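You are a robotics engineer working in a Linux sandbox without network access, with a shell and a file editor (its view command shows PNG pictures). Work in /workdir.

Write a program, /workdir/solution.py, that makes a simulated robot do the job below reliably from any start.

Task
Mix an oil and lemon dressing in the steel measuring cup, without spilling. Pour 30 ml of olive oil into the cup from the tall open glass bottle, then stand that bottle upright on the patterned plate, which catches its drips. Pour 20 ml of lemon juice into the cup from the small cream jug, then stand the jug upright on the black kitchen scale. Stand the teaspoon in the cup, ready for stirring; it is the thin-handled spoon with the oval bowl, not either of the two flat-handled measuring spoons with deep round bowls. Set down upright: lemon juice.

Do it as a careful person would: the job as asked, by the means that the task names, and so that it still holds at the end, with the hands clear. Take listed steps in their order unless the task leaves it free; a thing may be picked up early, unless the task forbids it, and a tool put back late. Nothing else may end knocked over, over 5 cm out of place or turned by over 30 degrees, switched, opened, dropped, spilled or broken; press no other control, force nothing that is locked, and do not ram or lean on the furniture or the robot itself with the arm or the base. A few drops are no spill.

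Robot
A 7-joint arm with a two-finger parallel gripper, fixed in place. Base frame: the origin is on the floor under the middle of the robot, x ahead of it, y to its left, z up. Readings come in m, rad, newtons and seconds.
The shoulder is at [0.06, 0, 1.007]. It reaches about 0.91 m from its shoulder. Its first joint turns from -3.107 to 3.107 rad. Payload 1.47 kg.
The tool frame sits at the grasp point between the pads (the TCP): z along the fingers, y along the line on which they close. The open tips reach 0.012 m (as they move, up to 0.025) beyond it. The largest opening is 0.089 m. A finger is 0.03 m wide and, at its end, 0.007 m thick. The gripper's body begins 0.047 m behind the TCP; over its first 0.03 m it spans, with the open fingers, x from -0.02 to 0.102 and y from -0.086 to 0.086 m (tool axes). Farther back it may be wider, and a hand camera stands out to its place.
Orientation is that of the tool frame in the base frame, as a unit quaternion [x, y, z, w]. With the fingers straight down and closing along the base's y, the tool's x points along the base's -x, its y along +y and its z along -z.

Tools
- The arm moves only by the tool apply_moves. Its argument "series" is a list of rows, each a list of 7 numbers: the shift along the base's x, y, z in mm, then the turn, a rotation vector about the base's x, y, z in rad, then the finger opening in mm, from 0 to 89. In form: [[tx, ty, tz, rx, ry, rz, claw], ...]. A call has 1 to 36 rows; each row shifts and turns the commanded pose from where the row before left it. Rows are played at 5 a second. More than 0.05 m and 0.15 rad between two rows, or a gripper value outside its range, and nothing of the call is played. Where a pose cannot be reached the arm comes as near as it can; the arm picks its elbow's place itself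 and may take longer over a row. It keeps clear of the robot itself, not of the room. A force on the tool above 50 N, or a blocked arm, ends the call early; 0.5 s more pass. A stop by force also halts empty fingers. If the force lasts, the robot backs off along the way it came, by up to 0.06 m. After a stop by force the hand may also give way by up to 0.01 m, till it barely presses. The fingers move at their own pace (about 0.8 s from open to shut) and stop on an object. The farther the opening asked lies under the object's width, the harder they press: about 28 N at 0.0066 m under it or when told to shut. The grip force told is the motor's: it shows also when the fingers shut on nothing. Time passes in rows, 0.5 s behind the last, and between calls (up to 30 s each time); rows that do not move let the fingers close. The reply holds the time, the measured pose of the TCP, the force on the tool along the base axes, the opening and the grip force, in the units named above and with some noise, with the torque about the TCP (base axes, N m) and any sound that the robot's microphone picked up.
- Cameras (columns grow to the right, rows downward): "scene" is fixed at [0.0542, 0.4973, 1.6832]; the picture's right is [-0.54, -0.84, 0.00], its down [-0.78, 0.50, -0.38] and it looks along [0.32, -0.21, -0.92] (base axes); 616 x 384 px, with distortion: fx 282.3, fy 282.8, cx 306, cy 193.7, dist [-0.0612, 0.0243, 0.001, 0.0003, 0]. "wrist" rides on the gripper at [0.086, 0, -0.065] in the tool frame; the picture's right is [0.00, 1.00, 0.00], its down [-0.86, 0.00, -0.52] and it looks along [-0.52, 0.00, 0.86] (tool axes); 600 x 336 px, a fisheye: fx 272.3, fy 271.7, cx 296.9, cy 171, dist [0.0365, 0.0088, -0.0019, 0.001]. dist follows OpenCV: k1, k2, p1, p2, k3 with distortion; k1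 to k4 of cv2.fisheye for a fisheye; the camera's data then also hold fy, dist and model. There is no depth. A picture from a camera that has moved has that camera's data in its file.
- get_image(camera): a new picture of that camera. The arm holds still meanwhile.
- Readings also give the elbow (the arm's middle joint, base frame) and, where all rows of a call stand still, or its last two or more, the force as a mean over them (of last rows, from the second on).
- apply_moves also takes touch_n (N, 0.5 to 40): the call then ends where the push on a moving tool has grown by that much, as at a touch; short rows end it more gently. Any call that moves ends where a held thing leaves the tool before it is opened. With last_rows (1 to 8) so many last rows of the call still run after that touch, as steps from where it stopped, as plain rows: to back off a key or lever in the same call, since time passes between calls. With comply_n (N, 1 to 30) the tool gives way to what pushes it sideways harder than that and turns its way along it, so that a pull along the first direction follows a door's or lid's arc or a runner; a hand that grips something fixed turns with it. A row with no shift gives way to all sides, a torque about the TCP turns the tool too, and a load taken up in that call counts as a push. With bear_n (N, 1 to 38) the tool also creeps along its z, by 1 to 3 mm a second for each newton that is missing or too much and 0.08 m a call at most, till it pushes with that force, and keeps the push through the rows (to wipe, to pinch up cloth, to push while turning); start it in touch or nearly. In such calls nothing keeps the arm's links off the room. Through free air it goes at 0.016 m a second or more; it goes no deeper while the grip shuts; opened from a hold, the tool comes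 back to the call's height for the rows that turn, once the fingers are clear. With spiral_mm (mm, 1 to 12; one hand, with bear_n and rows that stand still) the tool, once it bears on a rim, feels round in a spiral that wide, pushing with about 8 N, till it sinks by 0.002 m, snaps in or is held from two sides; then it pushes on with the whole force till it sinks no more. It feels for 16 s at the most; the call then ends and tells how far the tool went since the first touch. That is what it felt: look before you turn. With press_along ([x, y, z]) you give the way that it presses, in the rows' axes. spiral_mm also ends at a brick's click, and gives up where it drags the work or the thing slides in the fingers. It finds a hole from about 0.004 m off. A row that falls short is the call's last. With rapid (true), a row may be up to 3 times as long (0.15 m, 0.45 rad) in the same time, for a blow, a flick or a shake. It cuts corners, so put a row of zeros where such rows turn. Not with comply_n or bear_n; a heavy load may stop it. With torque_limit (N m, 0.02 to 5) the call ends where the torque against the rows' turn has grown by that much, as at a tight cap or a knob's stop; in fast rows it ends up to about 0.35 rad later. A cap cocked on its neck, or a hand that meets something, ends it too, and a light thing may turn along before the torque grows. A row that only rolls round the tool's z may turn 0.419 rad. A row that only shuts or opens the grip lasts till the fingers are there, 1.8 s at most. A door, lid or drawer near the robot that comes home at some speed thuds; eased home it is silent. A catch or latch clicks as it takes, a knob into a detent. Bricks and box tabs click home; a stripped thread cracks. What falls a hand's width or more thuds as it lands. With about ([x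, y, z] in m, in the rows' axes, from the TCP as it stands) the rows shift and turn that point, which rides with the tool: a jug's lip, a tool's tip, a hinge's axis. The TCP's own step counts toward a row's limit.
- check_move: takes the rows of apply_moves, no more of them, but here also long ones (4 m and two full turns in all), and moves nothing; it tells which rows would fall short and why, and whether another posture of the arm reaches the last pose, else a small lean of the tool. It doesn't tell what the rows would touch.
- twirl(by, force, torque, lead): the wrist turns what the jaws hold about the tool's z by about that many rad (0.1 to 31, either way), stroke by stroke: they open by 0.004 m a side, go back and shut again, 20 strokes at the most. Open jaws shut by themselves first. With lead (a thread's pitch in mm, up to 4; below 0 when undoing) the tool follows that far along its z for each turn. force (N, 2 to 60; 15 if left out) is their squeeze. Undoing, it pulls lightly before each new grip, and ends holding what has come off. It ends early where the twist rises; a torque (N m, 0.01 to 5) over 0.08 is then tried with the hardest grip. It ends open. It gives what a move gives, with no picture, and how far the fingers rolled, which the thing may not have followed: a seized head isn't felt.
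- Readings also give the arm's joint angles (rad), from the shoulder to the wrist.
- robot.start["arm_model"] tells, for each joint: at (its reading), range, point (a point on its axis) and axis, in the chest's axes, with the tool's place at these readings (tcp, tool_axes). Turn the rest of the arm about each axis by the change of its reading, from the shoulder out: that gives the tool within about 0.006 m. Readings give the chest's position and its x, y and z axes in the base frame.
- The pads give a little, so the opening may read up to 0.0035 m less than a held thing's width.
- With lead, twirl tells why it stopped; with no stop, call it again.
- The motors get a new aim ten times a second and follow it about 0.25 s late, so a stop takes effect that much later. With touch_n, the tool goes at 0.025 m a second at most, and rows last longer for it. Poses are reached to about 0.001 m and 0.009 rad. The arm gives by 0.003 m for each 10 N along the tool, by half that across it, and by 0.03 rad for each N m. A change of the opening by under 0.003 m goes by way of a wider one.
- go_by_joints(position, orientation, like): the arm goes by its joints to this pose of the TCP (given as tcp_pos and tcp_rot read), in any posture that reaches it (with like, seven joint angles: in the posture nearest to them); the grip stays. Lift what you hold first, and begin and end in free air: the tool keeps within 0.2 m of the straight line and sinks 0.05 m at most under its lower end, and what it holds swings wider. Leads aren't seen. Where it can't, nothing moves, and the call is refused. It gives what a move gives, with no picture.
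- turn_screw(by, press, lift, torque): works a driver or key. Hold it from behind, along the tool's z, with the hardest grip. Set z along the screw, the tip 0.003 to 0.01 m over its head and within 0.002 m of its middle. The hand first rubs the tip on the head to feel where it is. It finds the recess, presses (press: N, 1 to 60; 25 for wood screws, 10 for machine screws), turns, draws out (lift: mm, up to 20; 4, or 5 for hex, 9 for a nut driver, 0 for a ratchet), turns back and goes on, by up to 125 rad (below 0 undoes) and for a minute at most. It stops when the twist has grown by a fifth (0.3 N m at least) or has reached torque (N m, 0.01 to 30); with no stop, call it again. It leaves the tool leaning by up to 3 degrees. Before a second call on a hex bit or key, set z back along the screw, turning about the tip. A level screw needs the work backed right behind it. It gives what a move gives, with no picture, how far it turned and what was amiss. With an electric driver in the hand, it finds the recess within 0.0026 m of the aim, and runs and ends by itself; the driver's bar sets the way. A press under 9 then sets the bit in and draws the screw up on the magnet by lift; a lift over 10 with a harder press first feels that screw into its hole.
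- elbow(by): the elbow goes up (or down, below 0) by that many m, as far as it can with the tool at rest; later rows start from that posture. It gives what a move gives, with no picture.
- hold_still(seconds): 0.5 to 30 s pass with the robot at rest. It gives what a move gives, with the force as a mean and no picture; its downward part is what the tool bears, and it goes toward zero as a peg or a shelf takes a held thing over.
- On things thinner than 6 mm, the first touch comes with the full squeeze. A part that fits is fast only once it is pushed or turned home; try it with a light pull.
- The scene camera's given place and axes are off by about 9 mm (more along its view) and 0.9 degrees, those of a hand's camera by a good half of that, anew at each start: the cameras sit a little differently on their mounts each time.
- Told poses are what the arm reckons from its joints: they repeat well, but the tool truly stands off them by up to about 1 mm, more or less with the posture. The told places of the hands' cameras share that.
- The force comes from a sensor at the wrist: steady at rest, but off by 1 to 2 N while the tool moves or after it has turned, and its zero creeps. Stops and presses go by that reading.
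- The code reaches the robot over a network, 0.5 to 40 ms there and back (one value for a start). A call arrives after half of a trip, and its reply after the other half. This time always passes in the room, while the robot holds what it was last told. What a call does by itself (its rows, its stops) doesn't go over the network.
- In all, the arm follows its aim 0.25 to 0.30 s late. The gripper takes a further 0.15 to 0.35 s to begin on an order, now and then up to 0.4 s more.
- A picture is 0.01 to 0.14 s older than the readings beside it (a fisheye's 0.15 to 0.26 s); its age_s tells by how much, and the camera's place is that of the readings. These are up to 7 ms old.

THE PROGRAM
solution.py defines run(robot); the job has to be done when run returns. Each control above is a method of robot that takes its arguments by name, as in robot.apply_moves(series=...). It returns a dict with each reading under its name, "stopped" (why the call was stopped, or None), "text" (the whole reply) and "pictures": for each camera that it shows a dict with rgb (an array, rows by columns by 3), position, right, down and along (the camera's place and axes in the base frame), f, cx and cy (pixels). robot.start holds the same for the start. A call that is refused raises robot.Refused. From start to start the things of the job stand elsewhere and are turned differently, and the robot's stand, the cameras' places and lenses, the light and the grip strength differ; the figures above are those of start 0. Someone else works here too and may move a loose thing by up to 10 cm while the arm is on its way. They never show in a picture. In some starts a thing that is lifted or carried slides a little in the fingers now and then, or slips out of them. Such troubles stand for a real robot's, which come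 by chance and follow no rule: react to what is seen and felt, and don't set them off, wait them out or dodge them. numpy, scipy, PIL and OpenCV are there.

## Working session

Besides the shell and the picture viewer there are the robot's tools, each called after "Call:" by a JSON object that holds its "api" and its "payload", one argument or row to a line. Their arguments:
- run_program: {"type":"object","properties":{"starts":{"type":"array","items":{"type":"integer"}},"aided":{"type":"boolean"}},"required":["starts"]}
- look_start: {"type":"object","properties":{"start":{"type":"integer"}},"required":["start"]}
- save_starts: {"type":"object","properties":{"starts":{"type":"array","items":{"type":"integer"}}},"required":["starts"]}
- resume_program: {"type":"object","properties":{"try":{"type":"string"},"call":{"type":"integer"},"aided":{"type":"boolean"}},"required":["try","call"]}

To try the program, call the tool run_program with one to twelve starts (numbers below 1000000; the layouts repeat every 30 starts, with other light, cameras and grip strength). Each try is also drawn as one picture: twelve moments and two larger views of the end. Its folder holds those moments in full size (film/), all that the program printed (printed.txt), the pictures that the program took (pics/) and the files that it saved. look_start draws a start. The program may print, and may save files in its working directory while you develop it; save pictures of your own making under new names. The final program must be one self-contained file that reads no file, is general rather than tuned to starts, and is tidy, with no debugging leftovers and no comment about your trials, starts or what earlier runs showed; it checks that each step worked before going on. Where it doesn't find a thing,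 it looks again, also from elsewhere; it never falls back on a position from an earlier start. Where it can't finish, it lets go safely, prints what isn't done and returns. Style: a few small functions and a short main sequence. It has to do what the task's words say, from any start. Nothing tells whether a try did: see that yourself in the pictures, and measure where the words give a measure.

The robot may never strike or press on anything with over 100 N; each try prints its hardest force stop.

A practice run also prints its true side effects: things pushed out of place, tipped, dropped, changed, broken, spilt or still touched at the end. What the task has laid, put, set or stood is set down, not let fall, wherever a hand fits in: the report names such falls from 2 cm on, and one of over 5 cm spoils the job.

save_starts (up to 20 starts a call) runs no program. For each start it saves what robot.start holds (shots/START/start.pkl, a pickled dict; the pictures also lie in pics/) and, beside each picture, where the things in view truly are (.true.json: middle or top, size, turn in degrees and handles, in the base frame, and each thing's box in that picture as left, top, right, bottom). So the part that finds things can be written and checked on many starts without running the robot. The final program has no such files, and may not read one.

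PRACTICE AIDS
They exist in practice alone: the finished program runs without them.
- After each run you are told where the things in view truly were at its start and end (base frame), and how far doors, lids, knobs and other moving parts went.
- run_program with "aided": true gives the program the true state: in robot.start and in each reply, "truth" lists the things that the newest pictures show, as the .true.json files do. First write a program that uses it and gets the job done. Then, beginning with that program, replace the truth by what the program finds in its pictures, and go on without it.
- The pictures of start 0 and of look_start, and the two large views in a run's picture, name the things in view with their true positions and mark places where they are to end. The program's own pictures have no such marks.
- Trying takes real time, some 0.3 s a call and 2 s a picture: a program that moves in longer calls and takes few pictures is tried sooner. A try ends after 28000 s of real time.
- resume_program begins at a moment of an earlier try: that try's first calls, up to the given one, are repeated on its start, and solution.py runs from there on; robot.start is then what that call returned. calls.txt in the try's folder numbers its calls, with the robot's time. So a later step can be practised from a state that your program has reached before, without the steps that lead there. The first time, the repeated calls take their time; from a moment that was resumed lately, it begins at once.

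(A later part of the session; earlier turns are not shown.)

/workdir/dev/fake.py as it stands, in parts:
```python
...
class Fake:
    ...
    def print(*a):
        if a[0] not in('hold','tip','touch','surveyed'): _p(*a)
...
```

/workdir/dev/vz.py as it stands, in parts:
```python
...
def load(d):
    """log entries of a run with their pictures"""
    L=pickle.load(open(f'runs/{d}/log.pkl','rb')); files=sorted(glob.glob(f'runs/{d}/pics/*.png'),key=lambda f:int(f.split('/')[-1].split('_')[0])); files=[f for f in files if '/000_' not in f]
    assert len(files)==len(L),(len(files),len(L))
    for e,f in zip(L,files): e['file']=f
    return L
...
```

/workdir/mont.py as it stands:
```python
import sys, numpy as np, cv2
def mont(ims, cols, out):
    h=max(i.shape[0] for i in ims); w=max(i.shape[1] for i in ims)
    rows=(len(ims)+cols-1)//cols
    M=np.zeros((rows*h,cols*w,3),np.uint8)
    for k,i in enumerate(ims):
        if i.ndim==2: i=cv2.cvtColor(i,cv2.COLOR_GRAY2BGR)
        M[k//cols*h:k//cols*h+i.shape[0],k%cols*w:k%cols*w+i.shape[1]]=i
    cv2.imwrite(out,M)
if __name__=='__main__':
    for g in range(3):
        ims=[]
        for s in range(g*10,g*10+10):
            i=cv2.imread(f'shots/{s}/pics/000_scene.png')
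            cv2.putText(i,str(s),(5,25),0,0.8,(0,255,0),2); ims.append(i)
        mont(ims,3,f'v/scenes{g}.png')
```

```bash
cd /workdir && cat dev/vz.py dev/db.py dev/log.py dev/e6.py dev/fake.py
```

```text
import sys,pickle,json,glob,time; sys.path[:0]=['.','dev']
for f in ('a_geom','b_see','b_things','c_plan'):
    try: exec(open(f'src/{f}.py').read())
    except FileNotFoundError: pass
from mont import mont
np.set_printoptions(precision=4,suppress=True,linewidth=170)
def tool_of(r): return shift(r['tcp_pos'])@turn(Rotation.from_quat(r['tcp_rot']).as_rotvec())
def overlay(p,items,k=1,gain=1.0,centre=None,half=70):
    im=np.clip(p.data['rgb'][...,::-1]*gain,0,255).astype('u1'); o=0
    if centre is not None:
        c=p.pixel(np.array(centre)); u,v=int(np.clip(c.real,-100,700)),int(np.clip(c.imag,-100,480)); im=cv2.copyMakeBorder(im,300,300,300,300,0)[v-half+300:v+half+300,u-half+300:u+half+300]; o=(u-half)+1j*(v-half)
    im=cv2.resize(im,None,fx=k,fy=k,interpolation=cv2.INTER_CUBIC)
    for sh,pose,col in items:
        P,D,ok=sh.edges(pose[None],p.position,1)
        for z in (p.pixel(P[ok>0])-o+0.5+0.5j)*k-0.5-0.5j:
            if abs(z)<1e4: cv2.circle(im,(int(round(z.real)),int(round(z.imag))),1 if k>1.5 else 0,col,-1)
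    return im
def truth_poses(truth):
    T={x['name']:x for x in truth}; out={}
    for key,n,off,add in (('bottle','olive oil bottle',0,0),('cup','steel measuring cup',0.015,0),('jug','lemon juice jug',-0.019,np.pi),('plate','salad plate',0,0),('scale','kitchen scale pan',0,np.pi/2),('spoon','teaspoon',0.0477,0),('salt','salt dish',0,0),('big','big measuring spoon',0,0),('small','small measuring spoon',0,0)):
        if n in T:
            t=T[n]; c=t.get('centre',t.get('top')); z=t['foot_top_z'][0] if 'foot_top_z' in t and key!='scale' else COUNTER
            out[key]=shift(c[0],c[1],z)@turn(Z,t['yaw']*DEG)@shift(off,0,0)@turn(Z,add)@shift(-0.0177*(key=='scale'),0,0)
    if 'kitchen scale' in T and 'scale' not in out:
        t=T['kitchen scale']; out['scale']=shift(*t['centre'][:2],COUNTER)@turn(Z,t['yaw']*DEG+np.pi/2)
    return out
def layout(S):
    W={}
    for c in ('scene','wrist'):
        t=json.load(open(f'shots/{S}/pics/000_{c}.true.json')); W.update(truth_poses(t if isinstance(t,list) else t['things']))
    return W
def load(d):
    """log entries of a run with their pictures"""
    L=pickle.load(open(f'runs/{d}/log.pkl','rb')); files=sorted(glob.glob(f'runs/{d}/pics/*.png'),key=lambda f:int(f.split('/')[-1].split('_')[0])); files=[f for f in files if '/000_' not in f]
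    assert len(files)==len(L),(len(files),len(L))
    for e,f in zip(L,files): e['file']=f
    return L
def rgb(e):
    if 'rgb' not in e: e['rgb']=cv2.imread(e['file'])[...,::-1].copy()
    return e
def pic(e,mount=None,balls=True):
    rgb(e)
    return Picture(e,mount if mount is not None else e['mount'] if e['mount'] is not None else np.eye(4),carried_balls(e['pose'],e['hand']) if balls else ())

CAMERA = shift(0.0864, 0, -0.0642) @ turn(Y, -31.1 * DEG) @ turn(Z, np.pi / 2)
def remount(L):
    """redo the finger calibration of a log"""
    V=[rgb(e) for e in L[:8] if e['tag']=='survey' and e['cam']=='wrist']
    return mounting([Picture(e) for e in V],Picture(V[0]).told@inv(CAMERA))
def vec(P): return np.r_[place_of(P)*1000,Rotation.from_matrix(P[:3,:3]).as_rotvec()/DEG]
# index of all logged wrist pictures with fresh mounts -> dev/db.pkl
exec(open('/workdir/dev/vz.py').read())
import os
DB=pickle.load(open('dev/db.pkl','rb')) if os.path.exists('dev/db.pkl') and len(sys.argv)<2 else {}
for d in sorted(glob.glob('runs/*/log.pkl')):
    d=d.split('/')[1]
    if d in DB: continue
    try: L=load(d)
    except AssertionError as x: print(d,x); continue
    m=remount(L); print(d,vec(m).round(2),vec(remount(L)).round(2))
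    if d[:3]<='011':
        for e in L:
            for k in ('true','poses'):
                if 'scale' in e[k]: e[k]=dict(e[k],scale=e[k]['scale']@shift(-0.0177,0,0))
                if 'spoon' in e[k]: e[k]=dict(e[k],spoon=e[k]['spoon']@shift(0.0477,0,0))
            if e['held']=='spoon': e['grip']=shift(-0.0477,0,0)@e['grip']
    for e in L: e['mount']=m; e.pop('rgb',None); e['run']=d
    DB[d]=L
pickle.dump(DB,open('dev/db.pkl','wb'))

import pickle, traceback
np.set_printoptions(precision=4, suppress=True, linewidth=170)
def truth_poses(truth):
    T={x['name']:x for x in truth}; out={}
    for key,n,off,add in (('bottle','olive oil bottle',0,0),('cup','steel measuring cup',0.015,0),('jug','lemon juice jug',-0.019,np.pi),('plate','salad plate',0,0),('scale','kitchen scale pan',0,np.pi/2),('spoon','teaspoon',0.0477,0),('salt','salt dish',0,0)):
        if n in T:
            t=T[n]; c=t.get('centre',t.get('top')); z=t['foot_top_z'][0] if 'foot_top_z' in t and key!='scale' else COUNTER
            out[key]=shift(c[0],c[1],z)@turn(Z,t['yaw']*DEG)@shift(off,0,0)@turn(Z,add)@shift(-0.0177*(key=='scale'),0,0)
    if 'kitchen scale' in T and 'scale' not in out:
        t=T['kitchen scale']; out['scale']=shift(*t['centre'][:2],COUNTER)@turn(Z,t['yaw']*DEG+np.pi/2)
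    return out
class Logged(Cook):
    def __init__(self,robot):
        super().__init__(robot); self.log=[]; self.true=truth_poses(robot.start.get('truth') or [])
    def shoot(self,camera):
        time.sleep(0.4)
        r=self.arm.robot.get_image(camera=camera); p=r['pictures'][camera]
        new=truth_poses(r.get('truth') or [])
        for n,P in new.items():
            if n in self.true and n!=self.held and norm(place_of(P)-place_of(self.true[n]))>0.004: print('  truth moved',n,place_of(P)-place_of(self.true[n]),'t',self.arm.reading['clock'])
        self.true.update(new)
        tag='/'.join(f.name for f in traceback.extract_stack()[:-1] if f.filename==traceback.extract_stack()[-1].filename and f.name not in('run','<lambda>','<module>','wrist_picture','scene_picture'))
        self.log.append(dict({k:v for k,v in p.items() if k!='rgb'},sum=int(p['rgb'].sum()),cam=camera,tag=tag,truth=r.get('truth'),true=dict(self.true),poses=dict(self.poses),held=self.held,grip=self.grip,hand=self.hand(),pose=self.arm.pose,mount=self.mount,read={k:v for k,v in self.arm.reading.items() if k not in('pictures','truth','arm_model')}))
        return p
    def save(self): pickle.dump(self.log,open('log.pkl','wb'))
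class Aided(Logged):
    def identify(self,pictures):
        old=self.poses.get('bottle'); self.poses=dict(self.true); sc=self.poses['scale']; self.poses['bowl']=sc@shift(-0.203,-0.47,0); self.poses.setdefault('salt',sc@shift(0,-0.24,0))
    def locate(self,name,pictures):
        P=self.true[name]
        if name=='bottle': P=shift(place_of(P)-place_of(self.poses[name]))@self.poses[name]
        self.poses[name]=P
    def check_hold(self):
        self.shoot('wrist')
    def dose(self,liquid,spot):
        arm=self.arm
        look=self.viewpoints(place_of(self.poses['cup'])+0.04*Z,44,(54*DEG,64*DEG),(0.11,0.22),(liquid.poised+4)*DEG).best().goal[0]
        home=arm.pose; arm.go([look]); self.shoot('wrist')
        for a in (84.5,85.3,85.7,85.3) if liquid.vessel=='bottle' else (66,69,72,75):
            spot=shift((place_of(self.true['cup'])-place_of(spot))*(1,1,0))@spot
            self.log[-1]['leaned']=self.tip(liquid,spot,a); arm.go([look]); self.shoot('wrist')
        arm.go([home])
def run(robot):
    c=Aided(robot)
    juice=Liquid('jug','scale',20,(0.033,0,0.1),0.085,45,65,4,4,80)
    try:
        c.survey(); c.pour(juice); c.set_down('scale'); print('done',c.arm.reading['clock'])
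    except Exception: print(traceback.format_exc()[-400:]); print(c.arm.reading['text'][-200:]); c.shoot('wrist'); c.shoot('scene')
    finally: c.save()
# kinematic stand-in for the robot, to try the planning offline
import json,sys
class Fake:
    class Refused(Exception): pass
    def __init__(s,S):
        s.start=pickle.load(open(f'shots/{S}/start.pkl','rb')); s.m=ArmModel(s.start); s.q=np.array([s.start['joint angles']]); s.pose=s.m.forward(s.q)[0][0]; s.t=0; s.w=0.089; s.calls=0; s.pics=0
        T=[]
        for c in ('scene','wrist'):
            t=json.load(open(f'shots/{S}/pics/000_{c}.true.json')); T+=t if isinstance(t,list) else t['things']
        s.start['truth']=T; s.cook=None
    def read(s,stopped=None):
        s.calls+=1; P=s.m.forward(s.q)[0][0]
        return {'tcp_pos':place_of(P),'tcp_rot':Rotation.from_matrix(P[:3,:3]).as_quat(),'joint angles':s.q[0],'gripper_width':s.w,'gripper_force':28,'stopped':stopped,'clock':round(s.t,1),'text':'','ft_force':[0,0,0]}
    def apply_moves(s,series,touch_n=None):
        assert 1<=len(series)<=36
        for r in series:
            r=np.array(r); assert norm(r[:3])<=50 and norm(r[3:6])<=0.15,r
            s.pose=moved(s.pose,r[:3]/1000,r[3:6]); s.q,e=s.m.reach(s.q,s.pose[None],3); s.t+=0.2
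        s.w=r[6]/1000
        if s.w==0:
            c=s.cook; n=c.held or min(WIDTHS,key=lambda n:norm((place_of(c.poses[n])-place_of(s.pose@inv(c.grip))))); s.w=WIDTHS[n]
        s.t+=0.5
        return s.read('the force on the tool changed' if touch_n==3 else None)
    def go_by_joints(s,position,orientation,like):
        s.t+=0.5+np.abs(s.q-like).max()/0.7; s.q=np.array([like]); s.pose=s.m.forward(s.q)[0][0]; return s.read()
    def hold_still(s,seconds): s.t+=seconds+0.5; return s.read()
    def get_image(s,camera):
        s.pics+=1; c=s.cook
        if c.held: c.true[c.held]=None
        else:
            for n,P in c.true.items():
                if P is None: c.true[n]=c.poses[n]
        return {'pictures':{camera:s.start['pictures'][camera]},'truth':[]}
if __name__=='__main__':
    time.sleep=lambda t:None
    Aided.wrist_picture=lambda s:s.shoot('wrist'); Aided.scene_picture=lambda s:s.shoot('scene'); Picture=lambda *a,**k:None
    Aided.save=lambda s:None
    init=Aided.__init__
    def ini(s,r): init(s,r); r.cook=s; s.mount=np.eye(4)
    Aided.__init__=ini
    pl=Cook.plan; LEGS=[]; fo=Routes.follow
    def follow(s,name,*a,**k):
        LEGS.append((name,len(s))); fo(s,name,*a,**k)
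    Routes.follow=follow
    def plan(*a):
        t=time.time()
        try: r=pl(*a)
        except Trouble: print('   PLAN FAIL',traceback.extract_stack()[-2].name,LEGS[-7:]); raise
        if hasattr(r,'first_grip'): G=r.first_grip[0]; print('   plan %.1fs free %.2f cost %.2f'%(time.time()-t,r.freedom[0],r.cost[0]),'tool z',G[:3,2].round(2),'x',G[:3,0].round(1))
        return r
    Cook.plan=staticmethod(plan)
    _p=print
    def print(*a):
        if a[0] not in('hold','tip','touch','surveyed'): _p(*a)
    for S in sys.argv[1:]:
        f=Fake(S); t=time.time(); print('START',S); run(f); print('END',S,'robot %.0f s, %d calls, %d pics, cpu %.0f'%(f.t,f.calls,f.pics,time.time()-t))
```

```bash
cd /workdir && cat dev/t_id.py dev/t_ih.py dev/ih.py dev/sh.py dev/tune2.py mk.sh; cat runs/011_start3/printed.txt | head -60
```

```text
exec(open('/workdir/dev/vz.py').read())
DB=pickle.load(open('dev/db.pkl','rb')); RAD=dict(scale=.09,bowl=.13,plate=.0,jug=.06,cup=.06,salt=.07,bottle=.04,spoon=0)
for d in sys.argv[1:]:
    L=DB[d]; n=[e['tag']=='survey' and e['cam']=='wrist' for e in L].index(False); V=L[:n]; P=[pic(e) for e in V]; T=dict(L[n]['true']); 
    for e in L:
        for n,p in e['true'].items(): T.setdefault(n,p)
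    T['bowl']=T['scale']@shift(-0.185,-0.47,0); out=[]; av=[]; F={}; t=time.time()
    for n in RAD:
        sh=SHAPES[n]
        pose,m=sh.search(P,shift(0,0,.9),(-.1,-1),(1.05,1)) if n=='scale' else sh.search(P,F['scale'],(-.66,-.65),(.12,.5),av)
        F[n]=pose
        if n=='plate':
            a=aiming(P,F); P=[pic(e,e['mount']@a) for e in V]; out.append('aim %s'%vec(a)[3:].round(2)); pose,m=sh.settle(P,pose,[.004,.004,0,0,0,0])
        av.append((*pose[:2,3],RAD[n],1.0)); v=vec(inv(T[n])@pose) if n in T else np.zeros(6)+999
        out.append('%s %.2f %s%.0fmm %s'%(n,m,'!!(%.2f)'%sh.settle(P,T[n],[.003,.003,0,0,0,.03])[1] if 999>norm(v[:3])>9 else '',norm(v[:3]),'%.0fd'%v[5] if n in('cup','jug','scale','spoon') else ''))
    print(d,' | '.join(out),'%.0fs'%(time.time()-t),flush=True)
exec(open('/workdir/dev/vz.py').read())
DB=pickle.load(open('dev/db.pkl','rb')); name=sys.argv[1]
N=dict(bottle='olive oil bottle',jug='lemon juice jug',spoon='teaspoon'); C=dict(bottle=(0,0,0.134),jug=(-0.019,0,0.05),spoon=(-0.0477,0,0.007))
SP=dict(jug=[.004,.002,.003,.03,.06,.05],bottle=[.006,.0007,.003,.005,.06,.008],spoon=[.004,.001,.003,.02,.08,.02])
ims=[]
for d in sys.argv[2:]:
    g=None; print(d)
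    for e in DB[d]:
        if e['held']!=name or e['cam']!='wrist' or 'turn_jug' in e['tag']: continue
        T=[t for t in e['truth'] if t['name']==N[name]]; tool=tool_of(e['read'])
        if g is None: g=e['grip']
        p=pic(e,balls=False); t=time.time()
        R=[SHAPES[name].settle([p],shift(0,0,-dz)@tool@inv(g),SP[name],tool,18) for dz in ((0,0,.02,.04) if name=='bottle' else (0,0))]
        P,m=max(R,key=lambda r:r[1]); g=inv(P)@tool
        print('  %-22s m %s'%(e['tag'][-22:],np.round([r[1] for r in R],2)),'rel',vec(inv(tool)@P@e['grip']).round(1) if name!='bottle' else vec(inv(tool)@P@turn(Z,heading(g[:3,2])-heading(e['grip'][:3,2]))@e['grip']).round(1),'rep %.1fmm %.1fd'%(norm(vec(inv(R[0][0])@R[1][0])[:3]),norm(vec(inv(R[0][0])@R[1][0])[3:])),end=' ')
        print('err',((carried(P,np.array([C[name]]))[0]-T[0]['centre'])*1000).round(0),'tilt %.1f'%(np.arccos(P[2,2])/DEG),T[0]['tilt']) if T else print()
        ims.append(overlay(p,[(SHAPES[name],P,(0,255,0))],.7))
mont(ims[:28],4,'v/s.png')
exec(open('/workdir/dev/vz.py').read())
N=dict(bottle='olive oil bottle',jug='lemon juice jug',spoon='teaspoon'); C=dict(bottle=(0,0,0.134),jug=(-0.019,0,0.05),spoon=(0,0,0.007))
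for d in sys.argv[1:]:
    print(d)
    for e in pickle.load(open(f'runs/{d}/log.pkl','rb')):
        if e['held']:
            T=[t for t in e['truth'] if t['name']==N[e['held']]]
            if not T: continue
            P=tool_of(e['read'])@inv(e['grip']); off=(inv(P)@np.r_[T[0]['centre'],1])[:3]-C[e['held']]
            print('  %6.1f %-6s %-28s'%(e['read']['clock'],e['held'],e['tag'][-28:]),(off*1000).round(0),'tilt',T[0]['tilt'],'model %.0f'%(np.arccos(P[2,2])/DEG),'w %.1f'%(1000*e['read']['gripper_width']),'tq',e['read']['wrist_torque'])
# montage of a run's pictures: python3 dev/sh.py RUN tagpart [cols] [scale]
exec(open('/workdir/dev/vz.py').read())
L=load(sys.argv[1]); ims=[]; k=float(sys.argv[4]) if len(sys.argv)>4 else 1
for i,e in enumerate(L):
    if any(t in e['tag'] for t in sys.argv[2].split(',')) and e['cam']=='wrist':
        im=cv2.resize(cv2.imread(e['file']),None,fx=k,fy=k,interpolation=cv2.INTER_AREA); cv2.putText(im,'%d %s'%(i,e['tag'][-22:]),(5,14),0,0.45,(0,255,0),1); ims.append(im)
c=int(sys.argv[3]) if len(sys.argv)>3 else 3
while len(ims)%c: ims.append(ims[0]*0)
cv2.imwrite('v/s.png',np.vstack([np.hstack(ims[i:i+c]) for i in range(0,len(ims),c)]))
exec(open('/workdir/dev/vz.py').read())
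DB=pickle.load(open('dev/db.pkl','rb'))
A=np.array([0,7,14,24,36,52,90,135,180])
def make(p):
    r=p[:9]; z=np.interp(A,[0,24,60,180],[p[9],p[10],p[11],p[11]]); a=np.r_[-A[:0:-1],A]; 
    aa=np.linspace(-180,180,91); rr=interpolate.PchipInterpolator(a,np.r_[r[:0:-1],r])(aa); zz=np.interp(aa,a,np.r_[z[:0:-1],z])
    rim=np.c_[rr*np.cos(aa*DEG),rr*np.sin(aa*DEG),zz,0*aa]
    return Shape([rim,[(-42,0,p[12],p[15]),(-52,0,p[13],p[16]),(p[14],0,79,p[17]),(p[18],0,68,p[17]),(p[19],0,55,p[17])]],spacing=0.0015)
p=np.array([38.5,37.8,35.8,33.3,31.6,30.6,30.5,30.5,30.5,99.3,99.2,99.2,85.5,86,-64,5.7,5.7,5.7,-71,-70]); sig=np.array([.5]*9+[.6,.5,0]+[1.2,1.2,1.2,.5,.5,.5,1.2,1.2])
C=[]
for d,L in DB.items():
    if d[:3]!='011': continue
    E=[e for e in L if e['held']=='jug' and e['cam']=='wrist' and 'turn' not in e['tag']]
    E=[e for e in E if abs(e['read']['gripper_width']-E[0]['read']['gripper_width'])<.0003][:5]
    P=[pic(e,balls=False) for e in E]
    # all pictures of a run in the tool frame
    for q,e in zip(P,E): T=inv(tool_of(e['read'])); q.position=carried(T,q.position[None])[0]; q.axes=T[:3,:3]@q.axes; q.colour=None
    C.append((d,P,inv(E[0]['grip'])))
for it in range(5):
    sh=make(p); R=[sh.settle(P,G,[.001,.001,.0005,.002,.002,.02],rounds=15) for _,P,G in C]; poses=[r[0] for r in R]
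    off=np.array([vec(inv(c[2])@P) for c,P in zip(C,poses)]); print('match %.3f'%np.mean([x[1] for x in R]),'off',off.mean(0).round(2),off.std(0).round(2),flush=True)
    if it==4: break
    for sweep in range(2):
      for j in np.nonzero(sig)[0]:
        xs=np.linspace(-2,2,9)*sig[j]*0.8**(2*it+sweep); ys=[]
        for x in xs:
            q=p.copy(); q[j]+=x; s=make(q); ys.append(np.mean([s.match(c[1],P[None],.0003 if it==0 else 0)[0] for c,P in zip(C,poses)]))
        ys=np.array(ys); w=np.exp((ys-ys.max())/(0.25*(ys.max()-ys.min())+1e-9)); p[j]+=w@xs/w.sum()
    print(p.round(2).tolist(),flush=True)
print(off.round(1),np.round([r[1] for r in R],2))
mont([overlay(c[1][-1],[(sh,P,(0,255,0))],1.6,1.2)[120:,60:900] for c,P in zip(C,poses)][:8],2,'v/s.png')
cat src/a_geom.py src/b_see.py src/b_things.py src/c_plan.py src/d_arm.py src/e_kitchen.py src/f_task.py "$@"
touch [ 0.0008 -0.0003  0.0081]
  truth moved jug [-0.0053  0.0001 -0.034 ] t 124.6
done 124.6
```

```bash
cd /workdir && (OMP_NUM_THREADS=1 python3 dev/t_id.py 009_start2 009_start3 009_start4 009_start5 009_start7 009_start9 009_start10 009_start11 009_start13 009_start15 009_start22 009_start27 010_start0 010_start1 > /tmp/tid.txt 2>&1 &) ; python3 - <<'E'
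import pickle
DB=pickle.load(open('dev/db.pkl','rb'))
for d in ('009_start3','011_start3','011_start7'):
    print(d,[ (i,e['tag'][-22:],e['cam'][0],e['held']) for i,e in enumerate(DB[d])])
E
cat dev/e5.py
```

```text
009_start3 [(0, 'survey', 'w', None), (1, 'survey', 'w', None), (2, 'survey', 'w', None), (3, 'survey', 'w', None), (4, 'survey', 'w', None), (5, 'survey', 's', None), (6, 'pour/take', 'w', None), (7, 'pour/take/check_hold', 'w', 'bottle'), (8, 'pour/find_again', 'w', 'bottle'), (9, 'pour/find_again', 's', 'bottle'), (10, 'pour/dose', 'w', 'bottle'), (11, 'pour/dose', 'w', 'bottle'), (12, 'pour/dose', 'w', 'bottle'), (13, 'pour/dose', 'w', 'bottle'), (14, 'pour/dose', 'w', 'bottle'), (15, 'pour/dose', 'w', 'bottle'), (16, 'set_down/find_again', 'w', 'bottle'), (17, 'set_down/find_again', 's', 'bottle'), (18, 'set_down', 's', 'bottle'), (19, 'set_down', 'w', None), (20, 'survey', 'w', None), (21, 'survey', 'w', None), (22, 'survey', 'w', None), (23, 'survey', 'w', None), (24, 'survey', 'w', None), (25, 'survey', 's', None), (26, 'pour/take', 'w', None), (27, 'pour/take/check_hold', 'w', 'jug'), (28, 'pour/find_again', 'w', 'jug'), (29, 'pour/find_again', 's', 'jug'), (30, 'pour/dose', 'w', 'jug'), (31, 'pour/dose', 'w', 'jug'), (32, 'pour/dose', 'w', 'jug'), (33, 'pour/dose', 'w', 'jug'), (34, 'pour/dose', 'w', 'jug'), (35, 'pour/dose', 'w', 'jug'), (36, 'set_down/find_again', 'w', 'jug'), (37, 'set_down/find_again', 's', 'jug'), (38, 'set_down', 's', 'jug'), (39, 'set_down', 'w', None), (40, 'survey', 'w', None), (41, 'survey', 'w', None), (42, 'survey', 'w', None), (43, 'survey', 'w', None), (44, 'survey', 'w', None), (45, 'survey', 's', None), (46, 'stand_spoon/take', 'w', None), (47, '_spoon/take/check_hold', 'w', 'spoon'), (48, 'stand_spoon/find_again',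 'w', 'spoon'), (49, 'stand_spoon/find_again', 's', 'spoon'), (50, 'stand_spoon', 'w', 'spoon'), (51, 'stand_spoon', 'w', 'spoon'), (52, 'stand_spoon', 'w', None), (53, 'survey', 'w', None), (54, 'survey', 'w', None), (55, 'survey', 'w', None), (56, 'survey', 'w', None), (57, 'survey', 'w', None), (58, 'survey', 's', None)]
011_start3 [(0, 'survey', 'w', None), (1, 'survey', 'w', None), (2, 'survey', 'w', None), (3, 'survey', 'w', None), (4, 'survey', 'w', None), (5, 'survey', 's', None), (6, 'pour/take', 'w', None), (7, 'pour/take', 'w', None), (8, 'pour/take', 'w', 'jug'), (9, 'pour/take/check_hold', 'w', 'jug'), (10, 'pour/find_again', 'w', 'jug'), (11, 'pour/find_again', 's', 'jug'), (12, 'pour/dose', 'w', 'jug'), (13, 'pour/dose', 'w', 'jug'), (14, 'pour/dose', 'w', 'jug'), (15, 'pour/dose', 'w', 'jug'), (16, 'pour/dose', 'w', 'jug'), (17, 'set_down/find_again', 'w', 'jug'), (18, 'set_down/find_again', 's', 'jug'), (19, 'set_down', 's', 'jug'), (20, 'set_down', 'w', 'jug'), (21, 'set_down/let_down', 'w', None)]
011_start7 [(0, 'survey', 'w', None), (1, 'survey', 'w', None), (2, 'survey', 'w', None), (3, 'survey', 'w', None), (4, 'survey', 'w', None), (5, 'survey', 's', None), (6, 'pour/take', 'w', None), (7, 'pour/take', 'w', None), (8, 'pour/take', 'w', 'jug'), (9, 'pour/take/check_hold', 'w', 'jug'), (10, 'pour/find_again', 'w', 'jug'), (11, 'pour/find_again', 's', 'jug'), (12, 'pour/dose', 'w', 'jug'), (13, 'pour/dose', 'w', 'jug'), (14, 'pour/dose', 'w', 'jug'), (15, 'pour/dose', 'w', 'jug'), (16, 'pour/dose', 'w', 'jug'), (17, 'set_down/find_again', 'w', 'jug'), (18, 'set_down/find_again', 's', 'jug'), (19, 'set_down', 's', 'jug'), (20, 'set_down', 'w', 'jug'), (21, 'set_down/let_down', 'w', None)]
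class Aided(Logged):
    def identify(self,pictures):
        old=self.poses.get('bottle'); self.poses=dict(self.true); sc=self.poses['scale']; self.poses['bowl']=sc@shift(-0.203,-0.47,0); self.poses.setdefault('salt',sc@shift(0,-0.24,0))
    def locate(self,name,pictures):
        P=self.true[name]
        if name=='bottle': P=shift(place_of(P)-place_of(self.poses[name]))@self.poses[name]
        self.poses[name]=P
    def check_hold(self):
        self.shoot('wrist'); print('hold',self.held,self.arm.width(),self.arm.reading['gripper_force'],[ (t['centre'],t['yaw'],t['tilt']) for t in self.log[-1]['truth'] if self.held in t['name'] and 'meas' not in t['name']],place_of(self.arm.measured()@inv(self.grip)))
    def dose(self,liquid,spot):
        arm=self.arm
        look=self.viewpoints(place_of(self.poses['cup'])+0.04*Z,44,(54*DEG,64*DEG),(0.11,0.22),(liquid.poised+4)*DEG).best().goal[0]
        home=arm.pose; arm.go([look]); self.shoot('wrist'); time.sleep(1); self.shoot('wrist')
        for a in (84.5,85.3,85.7,85.3) if liquid.vessel=='bottle' else (64,67,69,71):
            spot=shift((place_of(self.true['cup'])-place_of(spot))*(1,1,0))@spot
            print('tip',a,self.tip(liquid,spot,a),arm.width(),arm.reading['clock']); arm.go([look]); self.shoot('wrist')
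        arm.go([home])
def run(robot):
    c=Aided(robot)
    oil=Liquid('bottle','plate',30,(0.015,0,0.268),0.27,62,83.5,7.4,31,89)
    juice=Liquid('jug','scale',20,(0.033,0,0.1),0.085,45,65,4,4,82)
    try:
        for L in (oil,juice):
            c.survey(); print('surveyed',c.arm.reading['clock']); c.pour(L); c.set_down(L.stand); print('done',L.vessel,c.arm.reading['clock'])
        c.survey(); c.stand_spoon(); c.survey()
    except Exception: print(traceback.format_exc()[-1200:]); print(c.arm.reading['text'][-900:]); c.shoot('wrist'); c.shoot('scene')
    finally: c.save()
```

```bash
cd /workdir && python3 dev/sh.py 011_start3 pour,set_down 3 1.0 && python3 -c "
import cv2
im=cv2.imread('v/s.png'); print(im.shape)"
```

```text
(1680, 1800, 3)
```

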